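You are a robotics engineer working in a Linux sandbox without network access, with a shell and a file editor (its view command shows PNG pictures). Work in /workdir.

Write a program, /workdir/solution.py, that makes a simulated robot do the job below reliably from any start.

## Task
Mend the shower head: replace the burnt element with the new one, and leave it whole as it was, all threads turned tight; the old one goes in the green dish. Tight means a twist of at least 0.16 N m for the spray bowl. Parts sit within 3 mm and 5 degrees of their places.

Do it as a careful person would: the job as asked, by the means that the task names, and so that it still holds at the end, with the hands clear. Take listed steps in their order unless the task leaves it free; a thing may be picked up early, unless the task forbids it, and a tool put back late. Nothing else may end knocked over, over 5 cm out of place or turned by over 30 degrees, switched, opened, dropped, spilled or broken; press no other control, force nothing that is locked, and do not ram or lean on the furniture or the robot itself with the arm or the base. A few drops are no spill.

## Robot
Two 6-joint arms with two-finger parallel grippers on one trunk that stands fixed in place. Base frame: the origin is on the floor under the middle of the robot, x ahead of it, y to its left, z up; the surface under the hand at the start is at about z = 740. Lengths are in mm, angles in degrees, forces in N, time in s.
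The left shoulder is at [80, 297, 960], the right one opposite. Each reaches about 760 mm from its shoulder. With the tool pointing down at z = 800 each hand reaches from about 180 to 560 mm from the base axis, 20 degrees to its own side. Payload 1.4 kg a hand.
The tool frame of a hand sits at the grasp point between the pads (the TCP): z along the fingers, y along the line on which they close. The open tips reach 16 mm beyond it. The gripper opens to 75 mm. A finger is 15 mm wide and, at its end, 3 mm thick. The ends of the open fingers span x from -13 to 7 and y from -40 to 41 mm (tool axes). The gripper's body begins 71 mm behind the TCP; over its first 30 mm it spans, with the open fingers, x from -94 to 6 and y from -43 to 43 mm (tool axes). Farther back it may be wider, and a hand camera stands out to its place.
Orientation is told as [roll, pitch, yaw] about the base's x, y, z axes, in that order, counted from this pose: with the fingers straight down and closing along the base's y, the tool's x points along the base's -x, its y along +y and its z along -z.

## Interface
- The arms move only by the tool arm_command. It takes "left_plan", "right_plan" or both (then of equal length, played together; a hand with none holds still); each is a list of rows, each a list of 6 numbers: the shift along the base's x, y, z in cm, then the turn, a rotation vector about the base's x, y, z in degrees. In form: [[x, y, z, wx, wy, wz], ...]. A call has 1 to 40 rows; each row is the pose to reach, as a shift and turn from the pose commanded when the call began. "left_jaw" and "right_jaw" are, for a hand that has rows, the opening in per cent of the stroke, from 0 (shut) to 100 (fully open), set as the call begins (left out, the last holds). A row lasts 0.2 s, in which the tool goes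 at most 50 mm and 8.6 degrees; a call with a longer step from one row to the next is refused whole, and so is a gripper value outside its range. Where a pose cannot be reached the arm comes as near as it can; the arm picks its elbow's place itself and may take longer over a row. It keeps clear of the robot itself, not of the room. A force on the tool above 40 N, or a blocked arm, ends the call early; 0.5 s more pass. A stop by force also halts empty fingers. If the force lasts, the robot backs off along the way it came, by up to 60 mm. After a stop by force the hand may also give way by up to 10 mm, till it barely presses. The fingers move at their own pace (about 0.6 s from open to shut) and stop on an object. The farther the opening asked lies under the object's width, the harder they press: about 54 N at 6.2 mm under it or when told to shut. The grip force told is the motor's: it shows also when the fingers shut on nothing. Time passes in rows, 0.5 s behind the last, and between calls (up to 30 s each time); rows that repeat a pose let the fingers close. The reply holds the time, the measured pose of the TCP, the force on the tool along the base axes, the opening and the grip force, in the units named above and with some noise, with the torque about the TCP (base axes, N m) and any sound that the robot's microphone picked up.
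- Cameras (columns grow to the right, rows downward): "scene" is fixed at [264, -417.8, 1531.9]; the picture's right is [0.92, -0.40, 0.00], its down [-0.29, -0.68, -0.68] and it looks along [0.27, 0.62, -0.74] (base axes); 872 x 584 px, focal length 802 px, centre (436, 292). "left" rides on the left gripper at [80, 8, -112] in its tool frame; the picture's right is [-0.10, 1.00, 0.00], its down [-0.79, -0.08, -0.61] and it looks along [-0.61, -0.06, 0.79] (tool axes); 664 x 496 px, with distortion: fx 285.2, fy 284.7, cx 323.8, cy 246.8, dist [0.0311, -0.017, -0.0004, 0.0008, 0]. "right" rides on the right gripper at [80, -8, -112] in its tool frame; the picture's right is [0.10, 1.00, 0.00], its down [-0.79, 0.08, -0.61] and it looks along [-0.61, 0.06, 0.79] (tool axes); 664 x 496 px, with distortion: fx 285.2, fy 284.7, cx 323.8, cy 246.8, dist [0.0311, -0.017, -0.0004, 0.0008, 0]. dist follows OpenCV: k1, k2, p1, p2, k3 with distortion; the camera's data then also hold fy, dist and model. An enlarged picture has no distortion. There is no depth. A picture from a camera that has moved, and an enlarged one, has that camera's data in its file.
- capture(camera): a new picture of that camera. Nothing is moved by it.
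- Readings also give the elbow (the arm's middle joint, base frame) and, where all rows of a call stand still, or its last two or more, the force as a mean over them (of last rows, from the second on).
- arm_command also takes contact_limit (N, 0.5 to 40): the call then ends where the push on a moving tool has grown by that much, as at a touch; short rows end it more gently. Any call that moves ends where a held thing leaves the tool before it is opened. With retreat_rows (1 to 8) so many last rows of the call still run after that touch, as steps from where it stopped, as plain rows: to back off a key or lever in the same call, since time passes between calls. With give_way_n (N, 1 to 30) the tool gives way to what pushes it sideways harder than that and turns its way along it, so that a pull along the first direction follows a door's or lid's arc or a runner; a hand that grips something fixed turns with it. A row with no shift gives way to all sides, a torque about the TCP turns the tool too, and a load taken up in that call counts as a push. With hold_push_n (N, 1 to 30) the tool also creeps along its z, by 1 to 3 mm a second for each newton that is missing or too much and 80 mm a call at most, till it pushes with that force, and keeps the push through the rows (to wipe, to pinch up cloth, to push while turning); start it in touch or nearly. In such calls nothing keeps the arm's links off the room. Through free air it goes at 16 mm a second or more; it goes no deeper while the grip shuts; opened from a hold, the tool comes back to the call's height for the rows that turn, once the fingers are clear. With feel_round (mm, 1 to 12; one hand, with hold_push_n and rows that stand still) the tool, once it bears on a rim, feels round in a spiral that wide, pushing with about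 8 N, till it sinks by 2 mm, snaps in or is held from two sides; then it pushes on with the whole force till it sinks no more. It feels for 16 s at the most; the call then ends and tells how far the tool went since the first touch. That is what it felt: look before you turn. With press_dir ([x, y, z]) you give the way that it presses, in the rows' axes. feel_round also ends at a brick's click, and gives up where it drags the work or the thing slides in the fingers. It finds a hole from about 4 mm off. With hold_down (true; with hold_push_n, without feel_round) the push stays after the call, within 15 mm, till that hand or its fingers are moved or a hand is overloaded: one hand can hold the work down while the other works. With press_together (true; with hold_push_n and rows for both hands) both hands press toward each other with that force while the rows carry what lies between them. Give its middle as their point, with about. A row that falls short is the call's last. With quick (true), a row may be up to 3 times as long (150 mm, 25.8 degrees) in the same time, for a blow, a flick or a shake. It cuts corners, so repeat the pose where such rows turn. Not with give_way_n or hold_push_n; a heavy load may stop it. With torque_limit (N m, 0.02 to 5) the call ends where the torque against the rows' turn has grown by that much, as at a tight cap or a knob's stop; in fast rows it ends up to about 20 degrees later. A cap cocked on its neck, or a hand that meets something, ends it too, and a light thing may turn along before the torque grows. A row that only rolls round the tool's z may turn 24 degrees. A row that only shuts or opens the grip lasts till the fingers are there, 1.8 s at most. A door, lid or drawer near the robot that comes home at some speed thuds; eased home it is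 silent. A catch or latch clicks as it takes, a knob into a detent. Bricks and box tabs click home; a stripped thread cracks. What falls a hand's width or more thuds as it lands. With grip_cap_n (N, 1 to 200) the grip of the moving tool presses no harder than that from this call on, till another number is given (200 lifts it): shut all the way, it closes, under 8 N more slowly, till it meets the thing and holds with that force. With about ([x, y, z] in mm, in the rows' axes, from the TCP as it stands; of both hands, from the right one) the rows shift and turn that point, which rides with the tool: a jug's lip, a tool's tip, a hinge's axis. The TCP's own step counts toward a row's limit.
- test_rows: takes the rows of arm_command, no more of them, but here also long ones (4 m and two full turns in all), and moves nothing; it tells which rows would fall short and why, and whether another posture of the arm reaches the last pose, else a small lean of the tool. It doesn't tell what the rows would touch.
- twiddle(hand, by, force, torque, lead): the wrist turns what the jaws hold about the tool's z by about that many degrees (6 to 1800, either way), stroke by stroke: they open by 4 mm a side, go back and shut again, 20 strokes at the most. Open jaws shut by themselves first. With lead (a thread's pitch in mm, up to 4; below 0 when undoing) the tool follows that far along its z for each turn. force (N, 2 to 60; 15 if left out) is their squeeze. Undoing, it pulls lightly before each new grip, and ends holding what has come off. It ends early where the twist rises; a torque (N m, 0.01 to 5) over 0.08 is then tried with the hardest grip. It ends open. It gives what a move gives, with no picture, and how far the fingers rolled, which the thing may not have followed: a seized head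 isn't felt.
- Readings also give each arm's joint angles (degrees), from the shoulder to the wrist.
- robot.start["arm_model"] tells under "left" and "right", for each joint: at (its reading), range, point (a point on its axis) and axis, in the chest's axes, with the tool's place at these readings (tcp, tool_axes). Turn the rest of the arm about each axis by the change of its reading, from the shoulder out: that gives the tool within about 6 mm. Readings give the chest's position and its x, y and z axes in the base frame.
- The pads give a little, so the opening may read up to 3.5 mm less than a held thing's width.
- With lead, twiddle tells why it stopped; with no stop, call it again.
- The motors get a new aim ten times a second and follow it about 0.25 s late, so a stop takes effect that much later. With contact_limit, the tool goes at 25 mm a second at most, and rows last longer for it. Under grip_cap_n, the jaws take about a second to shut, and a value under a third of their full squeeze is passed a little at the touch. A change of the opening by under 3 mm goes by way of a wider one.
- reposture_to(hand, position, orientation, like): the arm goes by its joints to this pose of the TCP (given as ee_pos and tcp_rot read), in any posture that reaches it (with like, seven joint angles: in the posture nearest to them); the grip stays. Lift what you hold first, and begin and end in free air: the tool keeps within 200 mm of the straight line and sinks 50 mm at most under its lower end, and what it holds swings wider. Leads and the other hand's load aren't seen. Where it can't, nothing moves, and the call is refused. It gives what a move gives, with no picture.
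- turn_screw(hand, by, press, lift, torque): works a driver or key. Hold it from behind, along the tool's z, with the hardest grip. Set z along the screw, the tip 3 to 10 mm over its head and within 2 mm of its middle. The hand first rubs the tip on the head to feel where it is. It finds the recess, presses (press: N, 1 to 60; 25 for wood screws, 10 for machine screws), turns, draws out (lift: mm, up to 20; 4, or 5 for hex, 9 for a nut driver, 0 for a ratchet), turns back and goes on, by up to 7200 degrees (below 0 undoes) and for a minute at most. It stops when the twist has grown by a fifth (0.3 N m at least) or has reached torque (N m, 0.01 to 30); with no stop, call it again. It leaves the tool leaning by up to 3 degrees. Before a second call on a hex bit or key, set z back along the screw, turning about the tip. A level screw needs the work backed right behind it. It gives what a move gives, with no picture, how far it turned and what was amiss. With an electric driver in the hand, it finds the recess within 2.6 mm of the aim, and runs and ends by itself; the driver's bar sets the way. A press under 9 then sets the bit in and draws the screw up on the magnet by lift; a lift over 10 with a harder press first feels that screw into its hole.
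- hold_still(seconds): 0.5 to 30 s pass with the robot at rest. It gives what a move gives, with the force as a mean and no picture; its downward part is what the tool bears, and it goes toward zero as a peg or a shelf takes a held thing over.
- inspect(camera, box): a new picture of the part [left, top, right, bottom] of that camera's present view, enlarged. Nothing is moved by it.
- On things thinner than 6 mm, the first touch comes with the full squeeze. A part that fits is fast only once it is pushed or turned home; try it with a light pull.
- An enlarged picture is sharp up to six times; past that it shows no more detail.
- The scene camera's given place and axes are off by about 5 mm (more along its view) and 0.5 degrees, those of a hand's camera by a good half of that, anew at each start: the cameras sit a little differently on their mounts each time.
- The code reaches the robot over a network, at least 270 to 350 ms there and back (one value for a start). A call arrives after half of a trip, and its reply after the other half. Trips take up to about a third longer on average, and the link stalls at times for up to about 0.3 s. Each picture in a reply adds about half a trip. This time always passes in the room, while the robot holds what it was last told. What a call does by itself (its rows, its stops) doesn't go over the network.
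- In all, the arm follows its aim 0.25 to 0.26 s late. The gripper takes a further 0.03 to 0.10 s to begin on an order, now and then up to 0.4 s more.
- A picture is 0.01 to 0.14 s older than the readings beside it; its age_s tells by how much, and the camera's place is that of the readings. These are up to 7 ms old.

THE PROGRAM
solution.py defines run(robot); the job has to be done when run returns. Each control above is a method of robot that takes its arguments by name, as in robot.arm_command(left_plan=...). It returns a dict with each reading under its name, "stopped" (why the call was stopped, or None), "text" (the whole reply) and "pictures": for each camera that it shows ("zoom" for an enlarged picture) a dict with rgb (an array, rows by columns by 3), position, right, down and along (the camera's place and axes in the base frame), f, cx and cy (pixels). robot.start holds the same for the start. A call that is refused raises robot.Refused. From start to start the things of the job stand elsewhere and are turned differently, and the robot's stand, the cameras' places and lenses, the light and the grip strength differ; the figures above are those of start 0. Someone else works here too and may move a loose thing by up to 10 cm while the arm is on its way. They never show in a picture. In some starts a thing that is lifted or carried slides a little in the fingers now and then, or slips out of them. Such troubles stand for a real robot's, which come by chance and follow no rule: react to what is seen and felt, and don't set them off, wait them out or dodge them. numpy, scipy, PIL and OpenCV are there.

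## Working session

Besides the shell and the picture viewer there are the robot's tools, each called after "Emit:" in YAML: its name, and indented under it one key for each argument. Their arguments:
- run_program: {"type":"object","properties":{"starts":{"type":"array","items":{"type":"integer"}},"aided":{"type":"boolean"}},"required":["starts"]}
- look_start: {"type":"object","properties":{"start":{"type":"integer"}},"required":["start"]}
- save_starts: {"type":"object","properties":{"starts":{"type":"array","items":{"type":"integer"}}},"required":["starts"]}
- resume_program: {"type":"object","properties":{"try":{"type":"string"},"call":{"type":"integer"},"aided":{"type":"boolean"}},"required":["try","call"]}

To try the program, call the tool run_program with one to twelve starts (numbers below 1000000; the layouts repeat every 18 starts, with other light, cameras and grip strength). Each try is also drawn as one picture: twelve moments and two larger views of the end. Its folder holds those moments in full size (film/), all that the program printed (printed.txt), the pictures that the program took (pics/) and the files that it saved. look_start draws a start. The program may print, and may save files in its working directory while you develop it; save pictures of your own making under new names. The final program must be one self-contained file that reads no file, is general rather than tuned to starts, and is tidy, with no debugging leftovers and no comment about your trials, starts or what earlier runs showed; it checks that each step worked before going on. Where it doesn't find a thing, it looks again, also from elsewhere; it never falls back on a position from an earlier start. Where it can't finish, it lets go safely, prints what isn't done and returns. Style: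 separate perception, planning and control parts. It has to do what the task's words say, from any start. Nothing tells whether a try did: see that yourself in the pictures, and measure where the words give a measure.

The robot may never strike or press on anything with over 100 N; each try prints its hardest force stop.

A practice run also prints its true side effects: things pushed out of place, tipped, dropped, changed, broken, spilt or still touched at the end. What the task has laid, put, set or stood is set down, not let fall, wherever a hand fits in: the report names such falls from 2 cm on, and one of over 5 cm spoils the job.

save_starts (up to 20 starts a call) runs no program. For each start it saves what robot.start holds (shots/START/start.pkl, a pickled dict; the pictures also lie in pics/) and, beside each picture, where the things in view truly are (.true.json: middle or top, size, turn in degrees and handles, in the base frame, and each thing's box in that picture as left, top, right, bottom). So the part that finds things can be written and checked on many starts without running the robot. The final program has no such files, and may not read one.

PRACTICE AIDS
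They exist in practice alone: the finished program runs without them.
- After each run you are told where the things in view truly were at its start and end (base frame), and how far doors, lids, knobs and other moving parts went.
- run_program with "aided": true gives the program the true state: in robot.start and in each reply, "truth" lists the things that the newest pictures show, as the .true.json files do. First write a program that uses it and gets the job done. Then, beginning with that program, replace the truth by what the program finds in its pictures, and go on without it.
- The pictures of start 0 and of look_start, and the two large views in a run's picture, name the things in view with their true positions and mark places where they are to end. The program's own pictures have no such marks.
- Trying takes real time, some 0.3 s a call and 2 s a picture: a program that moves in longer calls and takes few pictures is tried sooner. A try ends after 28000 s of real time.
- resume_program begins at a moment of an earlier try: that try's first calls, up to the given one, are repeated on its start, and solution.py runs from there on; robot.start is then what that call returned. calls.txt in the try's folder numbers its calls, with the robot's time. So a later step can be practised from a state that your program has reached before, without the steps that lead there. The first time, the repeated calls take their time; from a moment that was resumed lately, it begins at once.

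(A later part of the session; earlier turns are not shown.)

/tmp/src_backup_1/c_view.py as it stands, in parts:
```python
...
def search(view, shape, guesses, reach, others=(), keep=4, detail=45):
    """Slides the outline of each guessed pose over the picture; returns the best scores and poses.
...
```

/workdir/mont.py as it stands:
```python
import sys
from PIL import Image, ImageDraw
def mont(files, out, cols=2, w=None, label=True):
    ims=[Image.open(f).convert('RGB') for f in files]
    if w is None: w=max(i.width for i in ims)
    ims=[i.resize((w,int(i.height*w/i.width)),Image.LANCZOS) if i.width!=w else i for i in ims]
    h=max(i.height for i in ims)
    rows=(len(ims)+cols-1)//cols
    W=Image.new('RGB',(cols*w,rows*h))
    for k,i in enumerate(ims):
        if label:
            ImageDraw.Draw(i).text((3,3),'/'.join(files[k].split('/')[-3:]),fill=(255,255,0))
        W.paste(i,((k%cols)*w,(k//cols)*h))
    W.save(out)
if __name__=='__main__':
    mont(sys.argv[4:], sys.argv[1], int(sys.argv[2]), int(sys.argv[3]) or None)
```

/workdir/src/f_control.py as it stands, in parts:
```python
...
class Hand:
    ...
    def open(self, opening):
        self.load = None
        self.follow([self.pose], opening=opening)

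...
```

Emit:
run_program:
  starts: [41,30,32,20,27,34]
  aided: true

```text
start 41: the program ran to its end; ended at 99 s after 30 calls; force stops 0; side effects: none; picture: runs/032_start41/film.png
truly, at the start (base frame, mm): new element middle [457.0, 153.0, 768.0], turned -154.0 degrees; spray bowl middle [475.0, 240.0, 824.0], turned -90.0 degrees; scrap dish top [475.0, -25.0, 756.0], turned -90.0 degrees; green dish middle [475.0, -25.0, 763.0], turned -90.0 degrees; shower housing middle [507.0, 240.0, 774.0], turned -90.0 degrees; shower work board middle [535.0, 240.0, 761.0], turned -90.0 degrees
truly, at the end (base frame, mm): new element middle [457.0, 153.0, 768.0], turned -154.0 degrees; spray bowl middle [475.0, 240.0, 824.0], turned -90.0 degrees; scrap dish top [475.0, -25.0, 756.0], turned -90.0 degrees; shower housing middle [507.0, 240.0, 774.0], turned -90.0 degrees
F=[1.1, -2.1, 1.1] Tz=0.08 w=74.7 g=0.0 
[19] t=61.5 arm_ right 25 [238.2 527.8  39.1   4.1 -38.2 127.2] {'right_jaw': 0.0} -> p=[401.9, 24.9, 999.7] r=[0.5, -35.4, 71.0] F=[-1.3, -1.9, -0.8] Tz=-0.06 w=0.0 g=45.4 
[20] inspect {'camera': 'right', 'box': [210, 70, 435, 237]}
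      fit shape p=[473.4 249.7 796.1] d=[ 4.9 12.1 44.1] tilt=[-0.6 -0.2 57.3] yaw=1.0 share=0.18 n=75
[21] inspect {'camera': 'right', 'box': [245, 129, 395, 241]}
      fit shape p=[475.3 252.9 796.6] d=[4.  4.2 2.2] tilt=[ 0.7  0.4 57.3] yaw=1.0 share=0.17 n=107
Trouble: the right camera can't make out the housing
[22] t=69.9 arm_ right 25 [-237.4 -525.   -39.9   -4.2   37.9 -127.4] {'right_jaw': 100.0} -> p=[163.8, -496.9, 954.7] r=[0.5, -5.4, -58.7] F=[1.3, -1.9, 0.3] Tz=0.01 w=75.0 g=0.0 
[23] t=75.8 arm_ right 25 [239.5 524.3  43.3   4.1 -38.1 127.5] {'right_jaw': 0.0} -> p=[404.2, 26.5, 999.9] r=[0.3, -35.5, 71.2] F=[-3.5, -1.8, -1.6] Tz=-0.03 w=0.0 g=40.6 
[24] inspect {'camera': 'right', 'box': [211, 68, 437, 236]}
      fit shape p=[472.4 249.6 796.4] d=[ 3.9 12.  44.4] tilt=[-0.7 -0.1 57.3] yaw=1.0 share=0.20 n=82
[25] inspect {'camera': 'right', 'box': [247, 127, 398, 240]}
      fit shape p=[474.4 254.5 796.6] d=[4.4 5.4 1.5] tilt=[ 0.7  0.4 57.3] yaw=1.0 share=0.17 n=108
Trouble: the right camera can't make out the housing
[26] t=84.3 arm_ right 25 [-240.1 -526.6  -40.4   -4.1   38.2 -127.5] {'right_jaw': 100.0} -> p=[167.4, -499.2, 960.5] r=[0.5, -5.4, -58.6] F=[-0.3, 0.3, -0.8] Tz=0.06 w=75.2 g=0.0 
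[27] t=90.2 arm_ right 25 [235.9 526.6  37.5   4.1 -38.1 127.4] {'right_jaw': 0.0} -> p=[397.5, 27.3, 995.9] r=[0.3, -35.0, 71.1] F=[-4.0, -2.7, -1.2] Tz=-0.04 w=0.0 g=45.0 
[28] inspect {'camera': 'right', 'box': [207, 73, 432, 241]}
      fit shape p=[473.7 253.9 796.3] d=[ 5.3 16.3 44.3] tilt=[-0.5 -1.  57.3] yaw=1.0 share=0.21 n=85
[29] inspect {'camera': 'right', 'box': [243, 134, 392, 245]}
      fit shape p=[474.8 259.8 792.9] d=[2.7 9.4 1. ] tilt=[-0.  -1.1 57.3] yaw=1.0 share=0.23 n=133
Trouble: the right camera can't make out the housing
##### free_hands t=90.2 undone=0
[30] t=98.7 arm_ right 25 [-233.3 -527.2  -36.    -4.    37.4 -127.5] {'right_jaw': 100.0} -> p=[168.6, -498.8, 961.6] r=[0.5, -5.9, -58.6] F=[0.5, -2.6, 0.5] Tz=0.04 w=74.8 g=0.3 
##### withdraw t=98.7 undone=0
Not done: taking off the spray bowl, taking out the chamber, putting the burnt element in the dish, plugging in the new element, putting back the chamber, screwing the spray bowl on tight.

start 30: the program ran to its end; ended at 804 s after 327 calls; force stops 0; side effects: none; picture: runs/032_start30/film.png
truly, at the start (base frame, mm): new element middle [427.0, 98.0, 768.0], turned 34.0 degrees; spray bowl middle [475.0, 190.0, 824.0], turned -90.0 degrees; scrap dish top [475.0, -75.0, 756.0], turned -90.0 degrees; shower housing middle [506.0, 190.0, 774.0], turned -90.0 degrees; green dish middle [475.0, -75.0, 763.0], turned -90.0 degrees; shower work board middle [535.0, 190.0, 761.0], turned -90.0 degrees
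truly, at the end (base frame, mm): spray bowl middle [475.0, 191.0, 824.0], turned -92.0 degrees; burnt element middle [456.0, -51.0, 772.0], turned -117.0 degrees; scrap dish top [475.0, -75.0, 756.0], turned -90.0 degrees
ake ('spray bowl', 91, None)
[316] t=781.3 arm_ left 26 [  -2.4   10.9    0.1    1.3   -0.8 -120.9] {'torque_limit': 0.25} -> p=[470.9, 195.1, 865.3] r=[-2.1, -33.4, -38.8] F=[2.2, -0.5, -0.7] Tz=-0.1 w=33.1 g=36.8 ['stopped in row 19 (left hand): the torque grew by the amount asked; the commanded pose is now the measured one']
[317] inspect {'camera': 'right', 'box': [243, 88, 397, 204]}
      fit BOWL p=[480.6 186.4 787.6] d=[-0.4  3.4  0.8] tilt=[ 0.4  1.1 57.3] yaw=-0.0 share=0.70 n=339
      dots p=[480.6 186.4 787.7] tilt=[0.3 0.9] yaw=-25.2 share=0.94 n=100
      fit HOUSING_SIDE p=[480.3 185.5 753.1] d=[-0.7  2.5  2.4] tilt=[ 0.   0.1 57.3] yaw=4.5 share=0.53 n=95
      TRUE [('spray bowl', [475.0, 193.0, 825.0], -84.0, 1), ('shower housing', [506.0, 191.0, 775.0], -91.0, 1)]
    bowl_height (np.float64(35.4), 6, None)
[318] t=784.0 arm_ left 2 [ 0.1  0.1  0.   0.  -0.  -2.5]  -> p=[471.5, 196.7, 865.1] r=[-2.3, -33.4, -38.8] F=[-3.8, -1.0, -0.1] Tz=0.22 w=33.1 g=36.4 
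[319] t=785.3 arm_ left 2 [ 0.1  0.1  0.   0.  -0.  -2.5]  -> p=[471.8, 196.9, 865.4] r=[-2.5, -33.2, -40.2] F=[-3.2, -0.3, -0.9] Tz=0.33 w=33.1 g=36.6 
[320] t=786.5 arm_ left 2 [ 0.1  0.1  0.   0.  -0.  -2.5]  -> p=[471.9, 197.1, 865.1] r=[-2.5, -33.3, -42.8] F=[-2.9, -0.8, 0.1] Tz=0.33 w=33.1 g=36.4 
[321] t=787.7 arm_ left 2 [ 0.1  0.1  0.   0.   0.  -2.5]  -> p=[472.0, 197.6, 865.2] r=[-2.6, -33.0, -45.3] F=[-0.5, -1.3, 0.1] Tz=0.32 w=33.1 g=37.0 
[322] t=788.9 arm_ left 2 [ 0.1  0.1  0.   0.  -0.  -2.5]  -> p=[472.2, 198.0, 865.3] r=[-2.7, -33.0, -47.0] F=[-3.1, -1.6, -0.3] Tz=0.56 w=33.1 g=36.8 
[323] t=790.4 arm_ left 2 [0. 0. 0. 0. 0. 0.] {'left_jaw': 76.0} -> p=[473.3, 197.2, 866.1] r=[-1.8, -33.5, -49.8] F=[-1.2, 0.3, -0.3] Tz=0.04 w=57.3 g=0.1 
[324] t=792.0 arm_ left 4 [ 0.  0. 45.  0.  0.  0.]  -> p=[473.1, 197.4, 907.9] r=[-2.0, -33.3, -49.7] F=[1.2, -0.4, -1.0] Tz=0.04 w=57.3 g=0.1 
[325] t=793.3 hold left   {'seconds': 0.5} -> p=[472.7, 197.4, 907.8] r=[-2.1, -33.2, -49.7] F=[1.1, -0.1, -1.9] Tz=0.06 w=57.3 g=0.1 
=== checkpoint refit_bowl at call 325
##### withdraw t=793.3 undone=-2
[326] t=798.1 arm_ left 19 [-307.7  302.6   52.2   -0.6   33.1  107.8] {'left_jaw': 100.0} -> p=[165.2, 500.3, 962.1] r=[-0.5, -5.4, 58.8] F=[1.1, 1.0, 0.6] Tz=-0.05 w=75.0 g=0.1 
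[327] t=803.6 arm_ right 23 [-231.9 -481.4  -40.6   -2.7   38.1 -125.7] {'right_jaw': 100.0} -> p=[166.6, -501.2, 959.7] r=[0.1, -5.4, -59.5] F=[1.3, -1.4, 0.7] Tz=0.03 w=75.3 g=0.0 
The shower head is mended.

start 32: the program ran to its end; ended at 820 s after 336 calls; force stops 0; side effects: none; picture: runs/032_start32/film.png
truly, at the start (base frame, mm): new element middle [433.0, -92.0, 776.0], turned 23.0 degrees; spray bowl middle [525.0, 40.0, 824.0], turned -90.0 degrees; scrap dish top [525.0, -225.0, 756.0], turned -90.0 degrees; shower housing middle [556.0, 40.0, 774.0], turned -90.0 degrees; green dish middle [525.0, -225.0, 763.0], turned -90.0 degrees; shower work board middle [585.0, 40.0, 761.0], turned -90.0 degrees
truly, at the end (base frame, mm): new element middle [525.0, 41.0, 808.0], turned 88.0 degrees; spray bowl middle [525.0, 41.0, 824.0], turned -92.0 degrees; burnt element middle [551.0, -248.0, 772.0], turned -156.0 degrees; scrap dish top [525.0, -225.0, 756.0], turned -90.0 degrees
 290]}
      fit BOWL p=[521.1  37.7 791.9] d=[ 0.1 -4.   0. ] tilt=[ 1.3 -0.1 57.3] yaw=-24.6 share=0.81 n=327
      dots p=[521.1  37.7 792.1] tilt=[ 1.2 -0.1] yaw=-23.8 share=0.99 n=103
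[324] t=794.3 arm_ left 8 [ -2.5  -3.1 -22.1  -2.3   2.2  -0. ]  -> p=[519.5, 41.2, 868.2] r=[-1.0, -33.5, -28.8] F=[-0.7, 0.0, 0.4] Tz=-0.01 w=57.4 g=0.1 
[325] inspect {'camera': 'left', 'box': [122, 31, 516, 325]}
      fit BOWL p=[523.8  38.8 791.7] d=[ 0.6  1.2 -0.4] tilt=[ 0.3  0.  57.3] yaw=-23.8 share=0.76 n=280
      dots p=[523.8  38.7 791.9] tilt=[0.1 0.1] yaw=-23.6 share=0.99 n=93
[326] t=797.7 arm_ left 2 [0. 0. 0. 0. 0. 0.] {'grip_cap_n': 40.0, 'left_jaw': 0.0} -> p=[520.5, 40.5, 867.4] r=[-1.2, -33.5, -28.8] F=[0.7, -0.9, 2.4] Tz=-0.01 w=33.1 g=38.6 
      TRUE [('spray bowl', [525.0, 41.0, 824.0], -85.0, 0)]
    take ('spray bowl', 5, None)
[327] t=798.9 arm_ left 2 [ 0.1  0.2  0.  -0.   0.  -2.5]  -> p=[520.8, 41.1, 867.7] r=[-1.4, -33.5, -29.1] F=[-2.0, -0.2, 3.5] Tz=0.28 w=33.1 g=38.8 
[328] t=800.2 arm_ left 2 [ 0.1  0.2  0.  -0.  -0.  -2.5]  -> p=[521.1, 41.8, 867.5] r=[-1.8, -33.6, -30.8] F=[-3.8, 0.7, 0.7] Tz=0.37 w=33.1 g=39.1 
[329] t=801.4 arm_ left 2 [ 0.1  0.2  0.  -0.   0.  -2.5]  -> p=[521.1, 42.0, 867.3] r=[-1.7, -33.6, -33.3] F=[-6.1, 1.0, 0.8] Tz=0.35 w=33.1 g=38.1 
[330] t=802.6 arm_ left 2 [ 0.1  0.2  0.  -0.  -0.  -2.5]  -> p=[521.4, 42.2, 867.4] r=[-1.7, -33.6, -35.5] F=[-5.7, 1.8, -0.3] Tz=0.5 w=33.1 g=38.7 
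[331] t=804.4 arm_ left 2 [ 0.1  0.1  0.  -0.  -0.  -2.5]  -> p=[521.8, 42.4, 867.6] r=[-2.4, -33.3, -36.5] F=[-4.7, 0.9, -0.2] Tz=0.71 w=33.1 g=33.9 
[332] t=805.9 arm_ left 2 [0. 0. 0. 0. 0. 0.] {'left_jaw': 76.0} -> p=[520.6, 41.0, 867.2] r=[-1.7, -33.5, -40.2] F=[1.7, -0.7, 1.1] Tz=0.05 w=57.3 g=0.1 
[333] t=807.6 arm_ left 4 [ 0.  0. 45.  0.  0.  0.]  -> p=[521.6, 40.1, 907.5] r=[-1.7, -33.7, -40.3] F=[0.1, -0.1, -1.7] Tz=0.06 w=57.3 g=0.2 
[334] t=808.9 hold left   {'seconds': 0.5} -> p=[521.3, 40.2, 907.8] r=[-1.7, -33.6, -40.3] F=[0.5, -0.1, -1.4] Tz=0.05 w=57.3 g=0.1 
=== checkpoint refit_bowl at call 334
##### withdraw t=808.9 undone=-4
[335] t=814.6 arm_ left 24 [-356.3  459.8   52.2   -3.8   32.4   98.5] {'left_jaw': 100.0} -> p=[165.9, 501.8, 963.9] r=[-0.5, -5.1, 59.1] F=[0.3, 2.5, 0.7] Tz=-0.01 w=74.9 g=0.1 
[336] t=819.3 arm_ right 19 [-236.7 -354.8  -45.     1.5   36.2 -112.7] {'right_jaw': 100.0} -> p=[167.0, -501.5, 961.4] r=[0.2, -5.8, -59.2] F=[-0.2, 0.0, 1.0] Tz=0.05 w=75.0 g=0.0 
The shower head is mended.

start 20: the program ran to its end; ended at 958 s after 370 calls; force stops 0; side effects: none; picture: runs/032_start20/film.png
truly, at the start (base frame, mm): new element middle [428.0, 244.0, 776.0], turned -169.0 degrees; spray bowl middle [525.0, 240.0, 824.0], turned -90.0 degrees; scrap dish top [525.0, -25.0, 756.0], turned -90.0 degrees; shower housing middle [557.0, 240.0, 774.0], turned -90.0 degrees; green dish middle [525.0, -25.0, 763.0], turned -90.0 degrees; shower work board middle [585.0, 240.0, 761.0], turned -90.0 degrees
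truly, at the end (base frame, mm): heating chamber middle [541.0, 269.0, 820.0], turned -45.0 degrees; new element middle [494.0, 224.0, 806.0], turned -139.0 degrees; spray bowl middle [611.0, 469.0, 788.0], turned 112.0 degrees; burnt element middle [498.0, -16.0, 778.0], turned -96.0 degrees; scrap dish top [525.0, -25.0, 756.0], turned -90.0 degrees
=[-57.2  -2.5  -1.8] share=0.26 n=50
[356] inspect {'camera': 'right', 'box': [531, 358, 641, 440]}
      resting CHAMBER at [619.9 737.9 752. ] p=[593.1 760.2 785.9] tilt=[ 54.7 -16.6  -4. ] share=0.51 n=111
[357] inspect {'camera': 'right', 'box': [514, 361, 625, 444]}
      resting CHAMBER at [654.  729.5 752. ] p=[626.6 741.3 785.2] tilt=[ 55.2 -15.3  -2.6] share=0.36 n=78
[358] t=921.8 arm_ right 18 [-237.4 -365.    37.4   -0.3    0.7  -86. ] {'right_jaw': 100.0} -> p=[163.0, -503.8, 958.9] r=[-0.5, -4.6, -60.5] F=[1.6, -1.2, 0.0] Tz=-0.02 w=75.2 g=0.1 
[359] t=927.5 arm_ right 24 [251.9 494.1 -36.9   0.5  -0.6  99.8]  -> p=[417.3, -4.5, 925.5] r=[0.5, -6.2, 40.1] F=[-1.3, -1.2, 0.1] Tz=0.0 w=75.2 g=0.1 
[360] capture {'camera': 'right'}
[361] inspect {'camera': 'right', 'box': [282, 227, 439, 344]}
      resting CHAMBER at [532.4 188.1 752. ] p=[552.8 172.6 764.4] tilt=[-45.1  35.3  -2.3] share=0.27 n=70
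[362] inspect {'camera': 'right', 'box': [221, 72, 454, 246]}
      resting CHAMBER at [429.   27.8 752. ] p=[394.8  38.2 794.5] tilt=[57.3  1.2  1.2] share=0.24 n=70
[363] inspect {'camera': 'right', 'box': [265, 248, 412, 358]}
      resting CHAMBER at [580.6 196.1 752. ] p=[562.3 168.7 768.4] tilt=[-41.7  39.3  -0.2] share=0.28 n=77
[364] inspect {'camera': 'right', 'box': [121, 0, 405, 212]}
      resting CHAMBER at [423.  -63.4 752. ] p=[397.2 -53.9 771. ] tilt=[57.  -6.   1.6] share=0.27 n=71
[365] t=945.4 arm_ right 24 [-250.5 -494.6   35.8   -0.4    0.8 -100.2] {'right_jaw': 100.0} -> p=[164.1, -503.4, 959.3] r=[-0.6, -4.8, -60.8] F=[1.3, -2.0, 0.6] Tz=-0.06 w=75.2 g=0.0 
[366] capture {'camera': 'scene'}
[367] inspect {'camera': 'scene', 'box': [440, 223, 616, 341]}
      resting CHAMBER at [441.9 -28.6 752. ] p=[466.4 -10.6 794.9] tilt=[-57.3  -0.5  -0.4] share=0.39 n=97
[368] inspect {'camera': 'scene', 'box': [372, 347, 588, 492]}
      resting CHAMBER at [439.6 237.7 752. ] p=[407.9 257.8 791.3] tilt=[56.8 -6.7  3.9] share=0.29 n=95
[369] inspect {'camera': 'scene', 'box': [363, 364, 585, 513]}
      resting CHAMBER at [439.1 266.5 752. ] p=[406.3 288.7 800.2] tilt=[57.3 -1.6  0.7] share=0.29 n=94
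[370] inspect {'camera': 'scene', 'box': [127, 417, 375, 584]}
      resting CHAMBER at [615.4 445.  752. ] p=[638.3 425.7 773.3] tilt=[-4.8 57.1 -0.1] share=0.23 n=54
Trouble: the chamber isn't to be seen
##### free_hands t=945.4 undone=900
##### withdraw t=945.4 undone=900
Not done: putting back the chamber, screwing the spray bowl on tight.

start 27: the program ran to its end; ended at 788 s after 329 calls; force stops 0; side effects: none; picture: runs/032_start27/film.png
truly, at the start (base frame, mm): new element middle [374.0, 106.0, 776.0], turned 179.0 degrees; spray bowl middle [475.0, 140.0, 824.0], turned -90.0 degrees; scrap dish top [493.0, -102.0, 756.0], turned -16.0 degrees; shower housing middle [507.0, 140.0, 774.0], turned -90.0 degrees; shower work board middle [535.0, 140.0, 761.0], turned -90.0 degrees; green dish middle [493.0, -102.0, 763.0], turned -16.0 degrees
truly, at the end (base frame, mm): spray bowl middle [475.0, 141.0, 824.0], turned -91.0 degrees; burnt element middle [484.0, -81.0, 772.0], turned -116.0 degrees; scrap dish top [493.0, -102.0, 756.0], turned -16.0 degrees
e ('spray bowl', 92, None)
[318] t=765.9 arm_ left 26 [  -0.2    9.9    4.3   -6.8   -5.6 -120.4] {'torque_limit': 0.25} -> p=[472.5, 148.3, 862.2] r=[-6.4, -32.9, -42.2] F=[1.5, -0.9, 0.7] Tz=-0.03 w=33.4 g=33.8 ['stopped in row 19 (left hand): the torque grew by the amount asked; the commanded pose is now the measured one']
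[319] inspect {'camera': 'right', 'box': [238, 108, 389, 221]}
      fit BOWL p=[474.6 145.9 793.3] d=[-1.1  3.   0.5] tilt=[ 0.6  1.1 57.3] yaw=-0.0 share=0.77 n=367
      dots p=[474.4 145.5 793.7] tilt=[0.5 1. ] yaw=-23.1 share=0.96 n=102
      fit HOUSING_SIDE p=[474.4 144.9 758.7] d=[-1.3  2.   2. ] tilt=[ 0.   0.2 57.3] yaw=-0.4 share=0.52 n=95
      TRUE [('spray bowl', [475.0, 142.0, 825.0], -83.0, 1), ('shower housing', [506.0, 141.0, 775.0], -91.0, 1)]
    bowl_height (np.float64(35.3), 8, None)
[320] t=768.9 arm_ left 2 [ 0.1  0.1  0.   0.   0.  -2.5]  -> p=[473.2, 149.3, 862.3] r=[-6.5, -32.8, -42.3] F=[-4.2, 0.0, -2.2] Tz=0.21 w=33.4 g=34.0 
[321] t=770.1 arm_ left 2 [ 0.1  0.1  0.   0.  -0.  -2.5]  -> p=[473.7, 149.5, 862.6] r=[-6.7, -32.7, -43.7] F=[-3.6, -0.5, -2.5] Tz=0.32 w=33.4 g=34.3 
[322] t=771.4 arm_ left 2 [ 0.1  0.1  0.  -0.  -0.  -2.5]  -> p=[474.3, 149.5, 862.8] r=[-7.0, -32.7, -46.2] F=[-4.2, -0.8, -0.4] Tz=0.34 w=33.4 g=34.0 
[323] t=772.5 arm_ left 2 [ 0.2  0.1  0.   0.   0.  -2.5]  -> p=[474.3, 149.5, 862.9] r=[-6.8, -32.9, -48.7] F=[-4.6, -0.9, 0.5] Tz=0.37 w=33.4 g=34.0 
[324] t=773.7 arm_ left 2 [ 0.2  0.1  0.   0.  -0.  -2.5]  -> p=[474.3, 149.7, 863.2] r=[-7.2, -32.7, -49.8] F=[-0.8, -2.4, -3.0] Tz=0.62 w=33.4 g=34.2 
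[325] t=775.1 arm_ left 2 [0. 0. 0. 0. 0. 0.] {'left_jaw': 76.0} -> p=[474.4, 150.9, 863.8] r=[-5.8, -32.7, -53.5] F=[-3.7, 0.5, -0.4] Tz=0.01 w=57.3 g=0.0 
[326] t=776.7 arm_ left 4 [ 0.  0. 45.  0.  0.  0.]  -> p=[473.9, 150.2, 903.6] r=[-6.0, -32.5, -53.5] F=[0.5, -0.2, -1.4] Tz=0.05 w=57.3 g=0.0 
[327] t=778.0 hold left   {'seconds': 0.5} -> p=[473.2, 150.0, 903.9] r=[-6.1, -32.3, -53.4] F=[-0.3, -0.5, -2.2] Tz=0.0 w=57.3 g=0.1 
=== checkpoint refit_bowl at call 327
##### withdraw t=778.0 undone=-0
[328] t=782.9 arm_ left 20 [-308.2  350.    56.1    5.1   32.7  112.8] {'left_jaw': 100.0} -> p=[165.9, 498.4, 962.8] r=[-0.6, -6.0, 59.2] F=[1.2, 1.8, 1.0] Tz=-0.03 w=75.1 g=0.0 
[329] t=788.2 arm_ right 22 [-219.9 -439.6  -34.7   -1.8   37.9 -123. ] {'right_jaw': 100.0} -> p=[166.9, -499.8, 959.5] r=[0.4, -5.2, -59.5] F=[0.3, -2.8, 0.6] Tz=0.03 w=74.7 g=0.1 
The shower head is mended.

start 34: the program ran to its end; ended at 801 s after 345 calls; force stops 0; side effects: none; picture: runs/032_start34/film.png
truly, at the start (base frame, mm): new element middle [498.0, 121.0, 776.0], turned 136.0 degrees; spray bowl middle [475.0, 240.0, 824.0], turned -90.0 degrees; scrap dish top [372.0, 105.0, 756.0], turned -10.0 degrees; green dish middle [372.0, 105.0, 763.0], turned -10.0 degrees; shower housing middle [507.0, 240.0, 774.0], turned -90.0 degrees; shower work board middle [535.0, 240.0, 761.0], turned -90.0 degrees
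truly, at the end (base frame, mm): new element middle [475.0, 241.0, 808.0], turned 90.0 degrees; spray bowl middle [475.0, 241.0, 824.0], turned -93.0 degrees; burnt element middle [339.0, 105.0, 773.0], turned -100.0 degrees; scrap dish top [370.0, 105.0, 757.0], turned -9.0 degrees; shower housing middle [506.0, 241.0, 774.0], turned -91.0 degrees
 1.1 33.4]  -> p=[471.5, 242.8, 887.6] r=[2.2, -30.4, -9.6] F=[0.2, 1.2, 1.0] Tz=-0.06 w=56.9 g=0.0 
[333] inspect {'camera': 'left', 'box': [130, 10, 506, 291]}
      fit BOWL p=[477.9 241.9 792.2] d=[-1.4  0.6  0. ] tilt=[-1.6 -0.9 57.3] yaw=29.1 share=0.84 n=354
      dots p=[477.8 241.9 792.4] tilt=[-1.7 -0.8] yaw=29.8 share=0.98 n=103
[334] t=777.7 arm_ left 8 [ -0.5  -1.8 -19.3   0.3  -2.9  -0.1]  -> p=[470.5, 241.5, 868.1] r=[2.2, -33.1, -9.6] F=[0.5, 0.1, 0.5] Tz=0.0 w=56.9 g=0.2 
[335] inspect {'camera': 'left', 'box': [127, 30, 516, 321]}
      fit BOWL p=[475.1 239.8 792.1] d=[ 0.1 -0.7 -0.2] tilt=[ 0.1 -0.2 57.3] yaw=29.8 share=0.81 n=299
      dots p=[475.1 239.8 792.3] tilt=[-0.1 -0.2] yaw=29.7 share=0.98 n=93
[336] t=781.1 arm_ left 2 [0. 0. 0. 0. 0. 0.] {'grip_cap_n': 40.0, 'left_jaw': 0.0} -> p=[470.3, 240.7, 866.9] r=[2.2, -33.2, -9.6] F=[1.0, -1.3, 3.4] Tz=-0.04 w=33.1 g=37.9 
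      TRUE [('spray bowl', [475.0, 241.0, 824.0], -87.0, 0)]
    take ('spray bowl', 4, None)
[337] t=782.3 arm_ left 2 [ 0.   0.2  0.   0.  -0.  -2.5]  -> p=[470.6, 240.7, 867.2] r=[2.1, -33.3, -10.1] F=[1.3, -0.7, 1.8] Tz=0.19 w=33.1 g=37.2 
[338] t=783.5 arm_ left 2 [ 0.   0.2  0.  -0.   0.  -2.5]  -> p=[470.7, 241.4, 867.0] r=[2.1, -33.4, -11.9] F=[2.8, -0.7, 1.3] Tz=0.31 w=33.1 g=37.5 
[339] t=784.8 arm_ left 2 [ 0.   0.2  0.   0.  -0.  -2.5]  -> p=[471.0, 241.6, 867.1] r=[2.0, -33.3, -14.4] F=[-1.6, 0.2, 0.3] Tz=0.35 w=33.1 g=38.1 
[340] t=786.0 arm_ left 2 [ 0.1  0.2  0.   0.  -0.  -2.5]  -> p=[471.2, 242.8, 867.0] r=[1.9, -33.3, -15.8] F=[-1.8, -1.5, 0.2] Tz=0.54 w=33.1 g=38.1 
[341] t=787.5 arm_ left 2 [0. 0. 0. 0. 0. 0.] {'left_jaw': 76.0} -> p=[472.4, 241.2, 868.1] r=[2.7, -33.5, -19.1] F=[-2.5, 0.5, -0.2] Tz=0.05 w=57.4 g=0.1 
[342] t=789.1 arm_ left 4 [ 0.  0. 45.  0.  0.  0.]  -> p=[473.7, 240.4, 910.1] r=[2.8, -33.7, -19.3] F=[0.8, -0.1, -2.6] Tz=0.03 w=57.4 g=0.1 
[343] t=790.4 hold left   {'seconds': 0.5} -> p=[473.4, 240.3, 910.2] r=[2.8, -33.6, -19.3] F=[-0.1, -0.5, -2.4] Tz=0.04 w=57.4 g=0.1 
=== checkpoint refit_bowl at call 343
##### withdraw t=790.4 undone=-2
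[344] t=794.5 arm_ left 16 [-308.4  259.7   49.8  -13.5   28.    76.6] {'left_jaw': 100.0} -> p=[165.6, 502.9, 962.0] r=[-0.5, -5.5, 59.3] F=[1.0, 2.4, 0.6] Tz=-0.01 w=75.3 g=0.1 
[345] t=800.4 arm_ right 25 [-242.5 -528.7  -41.6   -3.5   38.2 -128. ] {'right_jaw': 100.0} -> p=[166.0, -501.1, 959.6] r=[0.2, -5.3, -59.5] F=[0.4, -2.1, 0.8] Tz=0.01 w=74.9 g=0.1 
The shower head is mended.
```

```bash
cd /workdir; head -32 runs/032_start41/printed.txt | cut -c1-220; python mont.py pics/m.png 3 600 runs/032_start41/fit00*.jpg runs/032_start41/fit01[1-3]*.jpg runs/032_start41/pics/000_right.png
```

```text
##### prepare t=0 undone=0
[1] t=3.1 arm_ left 11 [-112.1  215.8  -21.5    2.2   -4.2   60.5] {'left_jaw': 100.0} -> p=[159.7, 500.8, 962.4] r=[0.5, -4.5, 60.4] F=[0.6, 1.2, 0.8] Tz=0.02 w=74.9 g=0.0 
[2] t=8.9 arm_ right 24 [-109.3 -504.6  -22.2   -2.7   -4.   -60.6] {'right_jaw': 100.0} -> p=[162.5, -497.9, 959.5] r=[-0.5, -4.4, -60.7] F=[1.7, -1.7, 1.1] Tz=-0.03 w=74.9 g=0.1 
[3] capture {'camera': 'scene'}
[4] inspect {'camera': 'scene', 'box': [272, 206, 577, 410]}
      fit BOWL p=[471.  242.5 773.3] d=[  1.4   6.6 -14.7] tilt=[ 0.8  0.3 57.3] yaw=-0.0 share=0.72 n=263
[5] capture {'camera': 'scene'}
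      dish [469.7 -24.  756. ] 0.74
      TRUE []
    see_dish (True, array([469.7, -24. , 756. ]), None)
[6] capture {'camera': 'scene'}
[7] inspect {'camera': 'scene', 'box': [355, 321, 535, 442]}
      resting ELEMENT at [449.7 150.7 752. ] p=[463.5 133.2 756.8] tilt=[-25.4  51.4   0.2] share=0.85 n=189
      TRUE [('new element', [457.0, 153.0, 768.0], -154.0, 90)]
    hunt ('new element', array([451.1, 152.6, 768. ]), array([-25.4,  51.4,   0.2]), None)
[8] inspect {'camera': 'left', 'box': [172, 140, 470, 362]}
      fit shape p=[157.4 503.  966. ] d=[-3.8  1.8  3.8] tilt=[  2.    4.3 -57.1] yaw=-119.7 share=0.93 n=118
[9] inspect {'camera': 'right', 'box': [173, 141, 472, 364]}
      fit shape p=[ 164.3 -496.3  960.3] d=[2.  1.2 1.1] tilt=[  1.8  -4.1 -57.1] yaw=119.4 share=0.96 n=127
[10] t=27.0 hold left   {'seconds': 0.5} -> p=[160.0, 500.8, 962.0] r=[0.4, -4.6, 60.4] F=[0.7, 0.6, -0.4] Tz=0.02 w=74.9 g=0.0 
=== checkpoint prepare at call 10
##### remove_bowl t=27.0 undone=0
[11] t=32.9 arm_ right 25 [240.8 525.1  38.6   4.7 -39.4 129.4] {'right_jaw': 0.0} -> p=[402.3, 23.1, 996.9] r=[0.4, -35.9, 72.6] F=[-4.1, -2.1, -1.8] Tz=-0.07 w=0.2 g=44.6 
[12] inspect {'camera': 'right', 'box': [207, 70, 431, 238]}
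      fit shape p=[474.5 249.6 796.1] d=[ 6.  12.1 44.1] tilt=[-0.7 -0.6 57.3] yaw=1.0 share=0.19 n=80
[13] inspect {'camera': 'right', 'box': [241, 129, 391, 241]}
      fit shape p=[476.1 251.1 794.7] d=[4.  3.6 1.7] tilt=[ 0.7  0.6 57.3] yaw=1.0 share=0.19 n=115
Trouble: the right camera can't make out the housing
[14] t=41.4 arm_ right 25 [-238.1 -523.3  -37.1   -4.8   38.7 -128.9] {'right_jaw': 100.0} -> p=[168.3, -498.2, 960.8] r=[0.3, -5.8, -58.7] F=[0.8, -3.1, 1.3] Tz=0.04 w=75.0 g=0.1 
[15] t=47.3 arm_ right 25 [235.  525.6  37.2   4.3 -37.6 127.7] {'right_jaw': 0.0} -> p=[402.8, 25.6, 1000.4] r=[0.3, -35.4, 71.0] F=[-2.5, -1.8, -1.0] Tz=-0.04 w=0.0 g=44.4 
[16] inspect {'camera': 'right', 'box': [211, 69, 436, 237]}
      fit shape p=[473.1 249.6 796.5] d=[ 4.6 12.1 44.4] tilt=[ 0.   0.4 57.3] yaw=1.0 share=0.18 n=77
```

View /workdir/pics/m.png

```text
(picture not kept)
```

```bash
cd /workdir; sed -n '/##### refit_chamber/,$p' runs/032_start20/printed.txt | cut -c1-260 | head -110 | grep -v "inspect"
```

```text
##### refit_chamber t=585.9 undone=900
    best_grasp ('left', 'chamber', (Grasp(yaw=np.float64(20.594187750875523), lean=np.float64(30.0), hold=None), np.float64(11.32455532033676)))
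[230] t=589.4 arm_ left 10 [-34.7 230.5   2.2 -17.7  18.5 -40.7] {'left_jaw': 100.0} -> p=[486.3, 461.7, 866.2] r=[-3.2, -31.1, 24.1] F=[-2.9, -0.8, 0.9] Tz=0.01 w=74.8 g=0.0 
      fit CHAMBER p=[488.4 465.6 760.3] d=[ 0.   4.6 -1.9] tilt=[ 0.2 -3.  57.2] yaw=27.3 share=0.86 n=188
[232] t=593.4 arm_ left 10 [ -0.8  -2.5 -30.9   4.3  -0.9  -1.8] {'left_jaw': 100.0} -> p=[483.7, 453.8, 833.4] r=[0.2, -32.2, 20.1] F=[0.2, 1.0, 1.6] Tz=0.01 w=74.8 g=0.0 
      fit CHAMBER p=[489.2 459.2 760.5] d=[ 0.4 -0.8  0.2] tilt=[ 0.3 -0.  57.3] yaw=27.3 share=0.83 n=281
[234] t=597.1 arm_ left 9 [ 2.5  4.1  1.8  1.2 -0.5  0.4] {'left_jaw': 100.0} -> p=[484.8, 458.7, 835.6] r=[1.3, -33.2, 19.7] F=[-0.2, -0.8, 1.0] Tz=0.02 w=74.8 g=0.1 
      fit CHAMBER p=[489.  460.4 761. ] d=[-0.6  1.2  0.5] tilt=[ 0.  -0.  57.3] yaw=27.3 share=0.85 n=290
[236] t=600.8 arm_ left 8 [  0.6   0.6 -21.9  -0.1   0.1   0.3]  -> p=[485.4, 458.9, 812.7] r=[1.7, -33.4, 19.6] F=[-1.4, 0.5, 1.1] Tz=-0.02 w=74.8 g=0.0 
      fit CHAMBER p=[489.6 459.6 760.9] d=[ 0.6 -0.8 -0.1] tilt=[-0.7 -0.2 57.3] yaw=27.3 share=0.77 n=263
[238] t=604.1 arm_ left 2 [0. 0. 0. 0. 0. 0.] {'grip_cap_n': 30.0, 'left_jaw': 0.0} -> p=[486.8, 458.8, 812.5] r=[1.6, -33.5, 19.6] F=[0.2, 0.3, 1.1] Tz=-0.02 w=53.2 g=26.3 
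      TRUE [('heating chamber', [491.0, 454.0, 780.0], -61.0, 0)]
    take ('chamber', 900, None)
[239] t=608.6 arm_ left 18 [  33.  -224.5   91.    -0.     0.   -28. ]  -> p=[522.6, 254.0, 904.6] r=[7.2, -33.8, -9.5] F=[-0.5, 5.8, 2.1] Tz=0.01 w=52.8 g=31.1 ['heard: pop']
      fit CHAMBER p=[525.8 256.5 850.8] d=[-0.7  0.8 -2.8] tilt=[-0.9 -3.2 57.2] yaw=1.1 share=0.41 n=100
      fit HOUSING p=[524.1 227.5 763.2] d=[ 2.1 -6.3  5.3] tilt=[-0.3  1.2 57.3] yaw=2.4 share=0.74 n=331
      TRUE [('heating chamber', [526.0, 262.0, 856.0], -87.0, 6), ('shower housing', [556.0, 239.0, 776.0], -89.0, 2)]
    see_in_housing ('chamber', array([ 3.2, 27.1, 88.2]), array([-0.8, -4.4]), -1.3, None)
[242] t=614.0 arm_ left 12 [ -1.4 -22.3   3.9  -4.3   0.6  -0. ]  -> p=[516.2, 215.7, 907.5] r=[-2.7, -32.7, -6.1] F=[-2.6, 0.3, 0.5] Tz=0.01 w=52.8 g=31.3 
      fit CHAMBER p=[517.6 212.  852.7] d=[ 0.7 -0.1 -0.6] tilt=[ 2.1  3.8 57.1] yaw=-0.5 share=0.38 n=97
      fit CHAMBER p=[517.  211.2 839. ] d=[  0.1  -1.  -14.3] tilt=[ 1.4  3.6 57.2] yaw=-0.5 share=0.81 n=187
      fit HOUSING p=[524.6 232.6 760. ] d=[ 1.2  2.1 -2.7] tilt=[-0.1  1.3 57.3] yaw=2.4 share=0.80 n=404
      TRUE [('heating chamber', [518.0, 217.0, 858.0], -89.0, 3), ('shower housing', [556.0, 239.0, 774.0], -89.0, 0)]
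    see_in_housing ('chamber', array([ -8.4, -22.9,  78.5]), array([1.6, 2.2]), -2.8, None)
[246] t=620.8 arm_ left 14 [ 5.7 20.4 13.5  2.3 -1.5  0. ]  -> p=[521.7, 233.1, 921.4] r=[-1.1, -34.0, -6.7] F=[-1.1, -0.8, 1.1] Tz=0.02 w=52.8 g=32.0 
      fit CHAMBER p=[524.  231.8 852.6] d=[ 0.2  0.  -0. ] tilt=[-0.1  1.2 57.3] yaw=-0.3 share=0.91 n=273
      fit HOUSING p=[524.2 240.6 760.7] d=[-0.   4.7  0.3] tilt=[-0.1 -0.3 57.3] yaw=2.4 share=0.73 n=336
      TRUE [('heating chamber', [524.0, 231.0, 872.0], -89.0, 2), ('shower housing', [556.0, 239.0, 774.0], -89.0, 0)]
    see_in_housing ('chamber', array([-0.5, -8.3, 92. ]), array([-0. ,  1.5]), -2.7, None)
[249] t=625.5 arm_ left 9 [0.3 8.3 0.1 0.  0.  0. ]  -> p=[522.2, 242.7, 921.3] r=[-0.7, -34.2, -6.6] F=[-0.7, 0.3, 1.6] Tz=0.0 w=52.8 g=31.6 
      fit CHAMBER p=[524.8 241.  852.5] d=[-0.1  0.   0.1] tilt=[-0.3  1.1 57.3] yaw=0.1 share=0.89 n=269
      fit HOUSING p=[524.1 239.4 760.8] d=[ 0.  -0.3  0.2] tilt=[ 0.  -0.  57.3] yaw=2.4 share=0.71 n=332
      TRUE [('heating chamber', [525.0, 241.0, 872.0], -89.0, 1), ('shower housing', [556.0, 239.0, 774.0], -89.0, 0)]
    see_in_housing ('chamber', array([ 0.7,  1.6, 91.8]), array([-0.3,  1.2]), -2.3, None)
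      fit CHAMBER p=[524.7 241.  852.2] d=[-0.  0.  0.] tilt=[-0.3  1.1 57.3] yaw=0.1 share=0.89 n=268
      fit HOUSING p=[524.2 239.3 760.9] d=[0.  0.  0.1] tilt=[-0.  -0.  57.3] yaw=2.4 share=0.71 n=333
      TRUE [('heating chamber', [525.0, 241.0, 871.0], -89.0, 1), ('shower housing', [556.0, 239.0, 774.0], -89.0, 0)]
    see_in_housing ('chamber', array([ 0.5,  1.7, 91.4]), array([-0.2,  1.2]), -2.3, None)
[254] t=633.6 arm_ left 13 [ -0.4  -1.7 -48.3   0.    0.    0. ]  -> p=[551.8, 237.5, 895.3] r=[-0.7, -42.3, -6.5] F=[-0.1, 1.0, 9.9] Tz=-0.01 w=52.8 g=31.9 
      fit CHAMBER p=[552.8 236.6 825. ] d=[-11.4   1.6  -2.6] tilt=[-3.1  0.5 57.2] yaw=0.2 share=0.41 n=128
      fit HOUSING p=[518.3 237.  759.7] d=[-5.9 -2.3 -1.2] tilt=[ 0.8  0.  57.3] yaw=2.4 share=0.69 n=148
      TRUE [('heating chamber', [558.0, 239.0, 848.0], -89.0, 6), ('shower housing', [556.0, 239.0, 774.0], -89.0, 0)]
    see_in_housing ('chamber', array([33.6, -1.9, 65.8]), array([-3.9,  0.6]), -2.2, None)
[257] t=639.1 arm_ left 12 [-28.8  -0.  -22.7   0.5   3.9   0. ]  -> p=[533.4, 242.8, 873.7] r=[1.3, -40.5, -6.8] F=[4.1, 2.1, 7.6] Tz=0.03 w=52.5 g=29.8 
      fit CHAMBER p=[532.3 244.5 801.5] d=[-1.   0.1 -1.9] tilt=[-0.3 -1.4 57.3] yaw=1.0 share=0.32 n=103
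      fit CHAMBER p=[531.3 245.3 801.7] d=[-1.8  0.1 -1.3] tilt=[ 1.2 -1.6 57.3] yaw=1.1 share=0.30 n=83
Trouble: the chamber can't be made out in the fingers
[260] t=642.9 arm_ left 2 [0. 0. 0. 0. 0. 0.] {'left_jaw': 100.0} -> p=[499.2, 241.3, 851.6] r=[-0.1, -31.6, -7.1] F=[1.5, -0.2, 0.4] Tz=0.0 w=74.5 g=0.0 
[261] t=644.4 arm_ left 3 [ 0.  0. 30.  0.  0.  0.]  -> p=[497.0, 242.4, 877.9] r=[-0.2, -30.8, -7.0] F=[-0.3, -0.5, -1.8] Tz=-0.01 w=74.6 g=0.0 
[262] t=649.0 arm_ left 18 [-332.   257.6   82.1  -12.    24.5   65.9] {'left_jaw': 100.0} -> p=[163.6, 500.7, 961.5] r=[0.0, -5.0, 60.3] F=[1.1, 1.4, 1.0] Tz=0.05 w=74.6 g=0.2 
    best_grasp ('left', 'chamber', (Grasp(yaw=np.float64(-6.597104637014854), lean=np.float64(30.0), hold=None), np.float64(11.32455532033676)))
[263] t=653.9 arm_ left 18 [ 363.8 -256.3  -60.5   12.   -23.6  -65.8] {'left_jaw': 100.0} -> p=[523.4, 241.4, 900.5] r=[-0.5, -29.2, -6.7] F=[-3.5, 0.3, -0.8] Tz=-0.03 w=74.6 g=0.0 
      fit CHAMBER p=[530.9 264.3 761. ] d=[ -2.3  19.  -42.1] tilt=[-3.8 -0.3 57.2] yaw=1.0 share=0.22 n=40
Trouble: the chamber isn't where it was
[265] t=659.6 arm_ left 18 [-358.4  258.5   58.8  -11.1   23.1   65.9] {'left_jaw': 100.0} -> p=[169.8, 501.3, 959.1] r=[0.4, -5.9, 59.6] F=[1.1, 2.0, 0.7] Tz=-0.03 w=74.6 g=0.0 
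[266] capture {'camera': 'scene'}
      resting CHAMBER at [441.9 -28.6 752. ] p=[466.4 -10.6 794.9] tilt=[-57.3  -0.5  -0.4] share=0.38 n=95
      resting CHAMBER at [439.6 237.7 752. ] p=[408.2 276.8 789.3] tilt=[57.3 -0.   0.3] share=0.26 n=86
      resting CHAMBER at [439.1 266.5 752. ] p=[406.4 288.3 799.9] tilt=[57.3 -1.5  0.7] share=0.28 n=92
      resting CHAMBER at [615.4 445.  752. ] p=[638.2 425.7 773.3] tilt=[-4.8 57.1 -0.1] share=0.23 n=56
[271] t=674.9 arm_ left 11 [ 220.7 -171.3  -37.1   -0.9    0.6  -54.4]  -> p=[386.8, 328.9, 924.3] r=[-0.4, -4.4, 5.8] F=[-3.1, -0.8, -1.0] Tz=0.03 w=74.6 g=0.1 
[272] capture {'camera': 'left'}
      resting CHAMBER at [360.  472.3 752. ] p=[323.3 453.1 798.3] tilt=[57.1  0.5  5.1] share=0.36 n=115
      resting CHAMBER at [522.6   4.3 752. ] p=[511.8  -8.2 775. ] tilt=[57.2 -3.5  0.5] share=0.33 n=87
      resting CHAMBER at [497.6 247.2 752. ] p=[513.3 265.5 778.4] tilt=[-36.7 -44.   -1.7] share=0.24 n=42
      resting CHAMBER at [521.9  43.7 752. ] p=[549.9  20.3 786. ] tilt=[-57.3  -0.7  -2.2] share=0.29 n=58
[277] t=688.1 arm_ left 11 [-222.1  170.7   35.4    0.5   -0.2   54.3] {'left_jaw': 100.0} -> p=[167.5, 501.2, 957.8] r=[0.4, -5.4, 59.7] F=[1.6, 2.0, 0.7] Tz=0.04 w=74.6 g=0.2 
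[278] t=692.4 arm_ left 17 [ 229.9 -331.6  -35.8   -0.6    0.3  -80.9]  -> p=[397.9, 165.2, 925.0] r=[-0.7, -5.4, -20.8] F=[-1.3, 0.4, -0.8] Tz=-0.01 w=74.6 g=0.0 
[279] capture {'camera': 'left'}
      resting CHAMBER at [531.  251.9 752. ] p=[520.5 275.5 772.9] tilt=[  4.3 -57.1   1.5] share=0.27 n=57
      resting CHAMBER at [492.9 239.5 752. ] p=[531.  222.3 789.3] tilt=[-39.1  41.8  -2.3] share=0.31 n=55
      resting CHAMBER at [535.9 208.8 752. ] p=[538.1 184.5 775.1] tilt=[ 0.4 57.   6. ] share=0.38 n=35
      resting CHAMBER at [442.6 268.2 752. ] p=[438.4 274.6 792.7] tilt=[  3.5 -57.2  -0.5] share=0.21 n=48
[284] t=707.3 arm_ left 17 [-232.9  334.9   34.7    0.5    0.6   80.9] {'left_jaw': 100.0} -> p=[164.2, 505.5, 956.5] r=[0.5, -4.7, 59.7] F=[1.0, 2.6, 1.0] Tz=0.01 w=74.6 g=0.1 
[285] t=711.9 arm_ right 18 [238.  363.8 -38.1   0.3  -0.4  86.2]  -> p=[403.4, -135.8, 922.6] r=[0.5, -5.3, 25.9] F=[-3.9, -2.0, -0.4] Tz=0.0 w=75.2 g=0.0 
[286] capture {'camera': 'right'}
      resting CHAMBER at [607.8 695.6 752. ] p=[584.2 730.4 792. ] tilt=[ 54.8 -16.4  -3.9] share=0.52 n=117
```

```bash
cd /workdir; cat > dev/rev.py <<'E'
import sys,re,os,glob,collections,numpy as np
for d in sys.argv[1:]:
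  for d in sorted(glob.glob(f'/workdir/runs/{d}*')):
    f=d+'/log.txt' if os.path.exists(d+'/log.txt') else d+'/printed.txt'
    L=open(f).read().split('\n'); n=0; out=[]; sh=collections.defaultdict(list)
    for l in L:
        m=re.match(r'\[(\d+)\]',l)
        if m: n=int(m[1])
        if l.startswith('#####'): out.append(l.split()[1]+f'@{n}')
        if l.startswith(('Trouble','Not done','Traceback')): out.append(f'\n    !{n} '+l[:110])
        for h in re.findall(r"heard: ([^']*)",l): out.append(f'<{h}@{n}>')
        if 'out of reach, appr' in l: out.append(f'<reach@{n}>')
        if 'stopped in' in l and 'torque grew' not in l: out.append(f'<stop@{n}>')
        m=re.search(r'F=\[([^\]]*)\]',l)
        if m and 'hold_push' not in l:
            F=np.array(eval(m[1]))
            if np.linalg.norm(F)>10: out.append(f'<F{np.linalg.norm(F):.0f}@{n}>')
        m=re.match(r'\s+(fit \w+|dots|pins|holes|resting \w+).*share=([\d.]+)',l)
        if m: sh[m[1].replace('fit ','')].append((float(m[2]),n))
    print(os.path.basename(d),' '.join(out))
    print('    min:',' '.join(f'{k}={min(v)[0]}@{min(v)[1]}' for k,v in sh.items()))
E
python dev/rev.py 032_start30 032_start32 032_start27 032_start34; python dev/rev.py 032_start20 | head -3
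```

```text
032_start30 prepare@0 remove_bowl@10 remove_chamber@94 discard_burnt@112 <pop@127> insert_new@139 <snap@181> refit_chamber@188 refit_bowl@219 withdraw@325
    min: BOWL=0.64@29 resting ELEMENT=0.47@137 shape=0.52@222 dots=0.62@253 HOUSING_SIDE=0.49@84 CHAMBER=0.74@192 HOUSING=0.78@117 ELEMENT=0.82@176 pins=0.47@171 holes=0.92@172
032_start32 prepare@0 remove_bowl@10 remove_chamber@106 discard_burnt@124 <pop@140> insert_new@155 <snap@177> refit_chamber@184 refit_bowl@215 withdraw@334
    min: BOWL=0.66@246 resting ELEMENT=0.32@150 shape=0.6@217 dots=0.27@228 HOUSING_SIDE=0.41@240 CHAMBER=0.82@112 HOUSING=0.79@128 ELEMENT=0.82@132 pins=0.66@170 holes=0.9@171
032_start27 prepare@0 remove_bowl@10 remove_chamber@106 discard_burnt@124 <pop@139> insert_new@151 <snap@176> refit_chamber@183 refit_bowl@212 withdraw@327
    min: BOWL=0.42@15 resting ELEMENT=0.52@149 shape=0.58@215 dots=0.86@261 HOUSING_SIDE=0.49@243 CHAMBER=0.75@118 HOUSING=0.8@129 ELEMENT=0.88@133 pins=0.72@168 holes=0.88@169
032_start34 prepare@0 remove_bowl@10 remove_chamber@94 discard_burnt@110 <pop@127> insert_new@139 
    !169 Trouble: the new element didn't click in <snap@189> refit_chamber@196 refit_bowl@227 withdraw@343
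    min: BOWL=0.72@255 resting ELEMENT=0.69@7 shape=0.54@230 dots=0.58@244 HOUSING_SIDE=0.45@262 CHAMBER=0.74@104 HOUSING=0.82@115 ELEMENT=0.85@141 pins=0.56@146 holes=0.91@155
032_start20 prepare@0 remove_bowl@10 remove_chamber@98 discard_burnt@116 <pop@133> insert_new@182 <snap@222> refit_chamber@229 <pop@239> 
    !259 Trouble: the chamber can't be made out in the fingers 
    !264 Trouble: the chamber isn't where it was 
```

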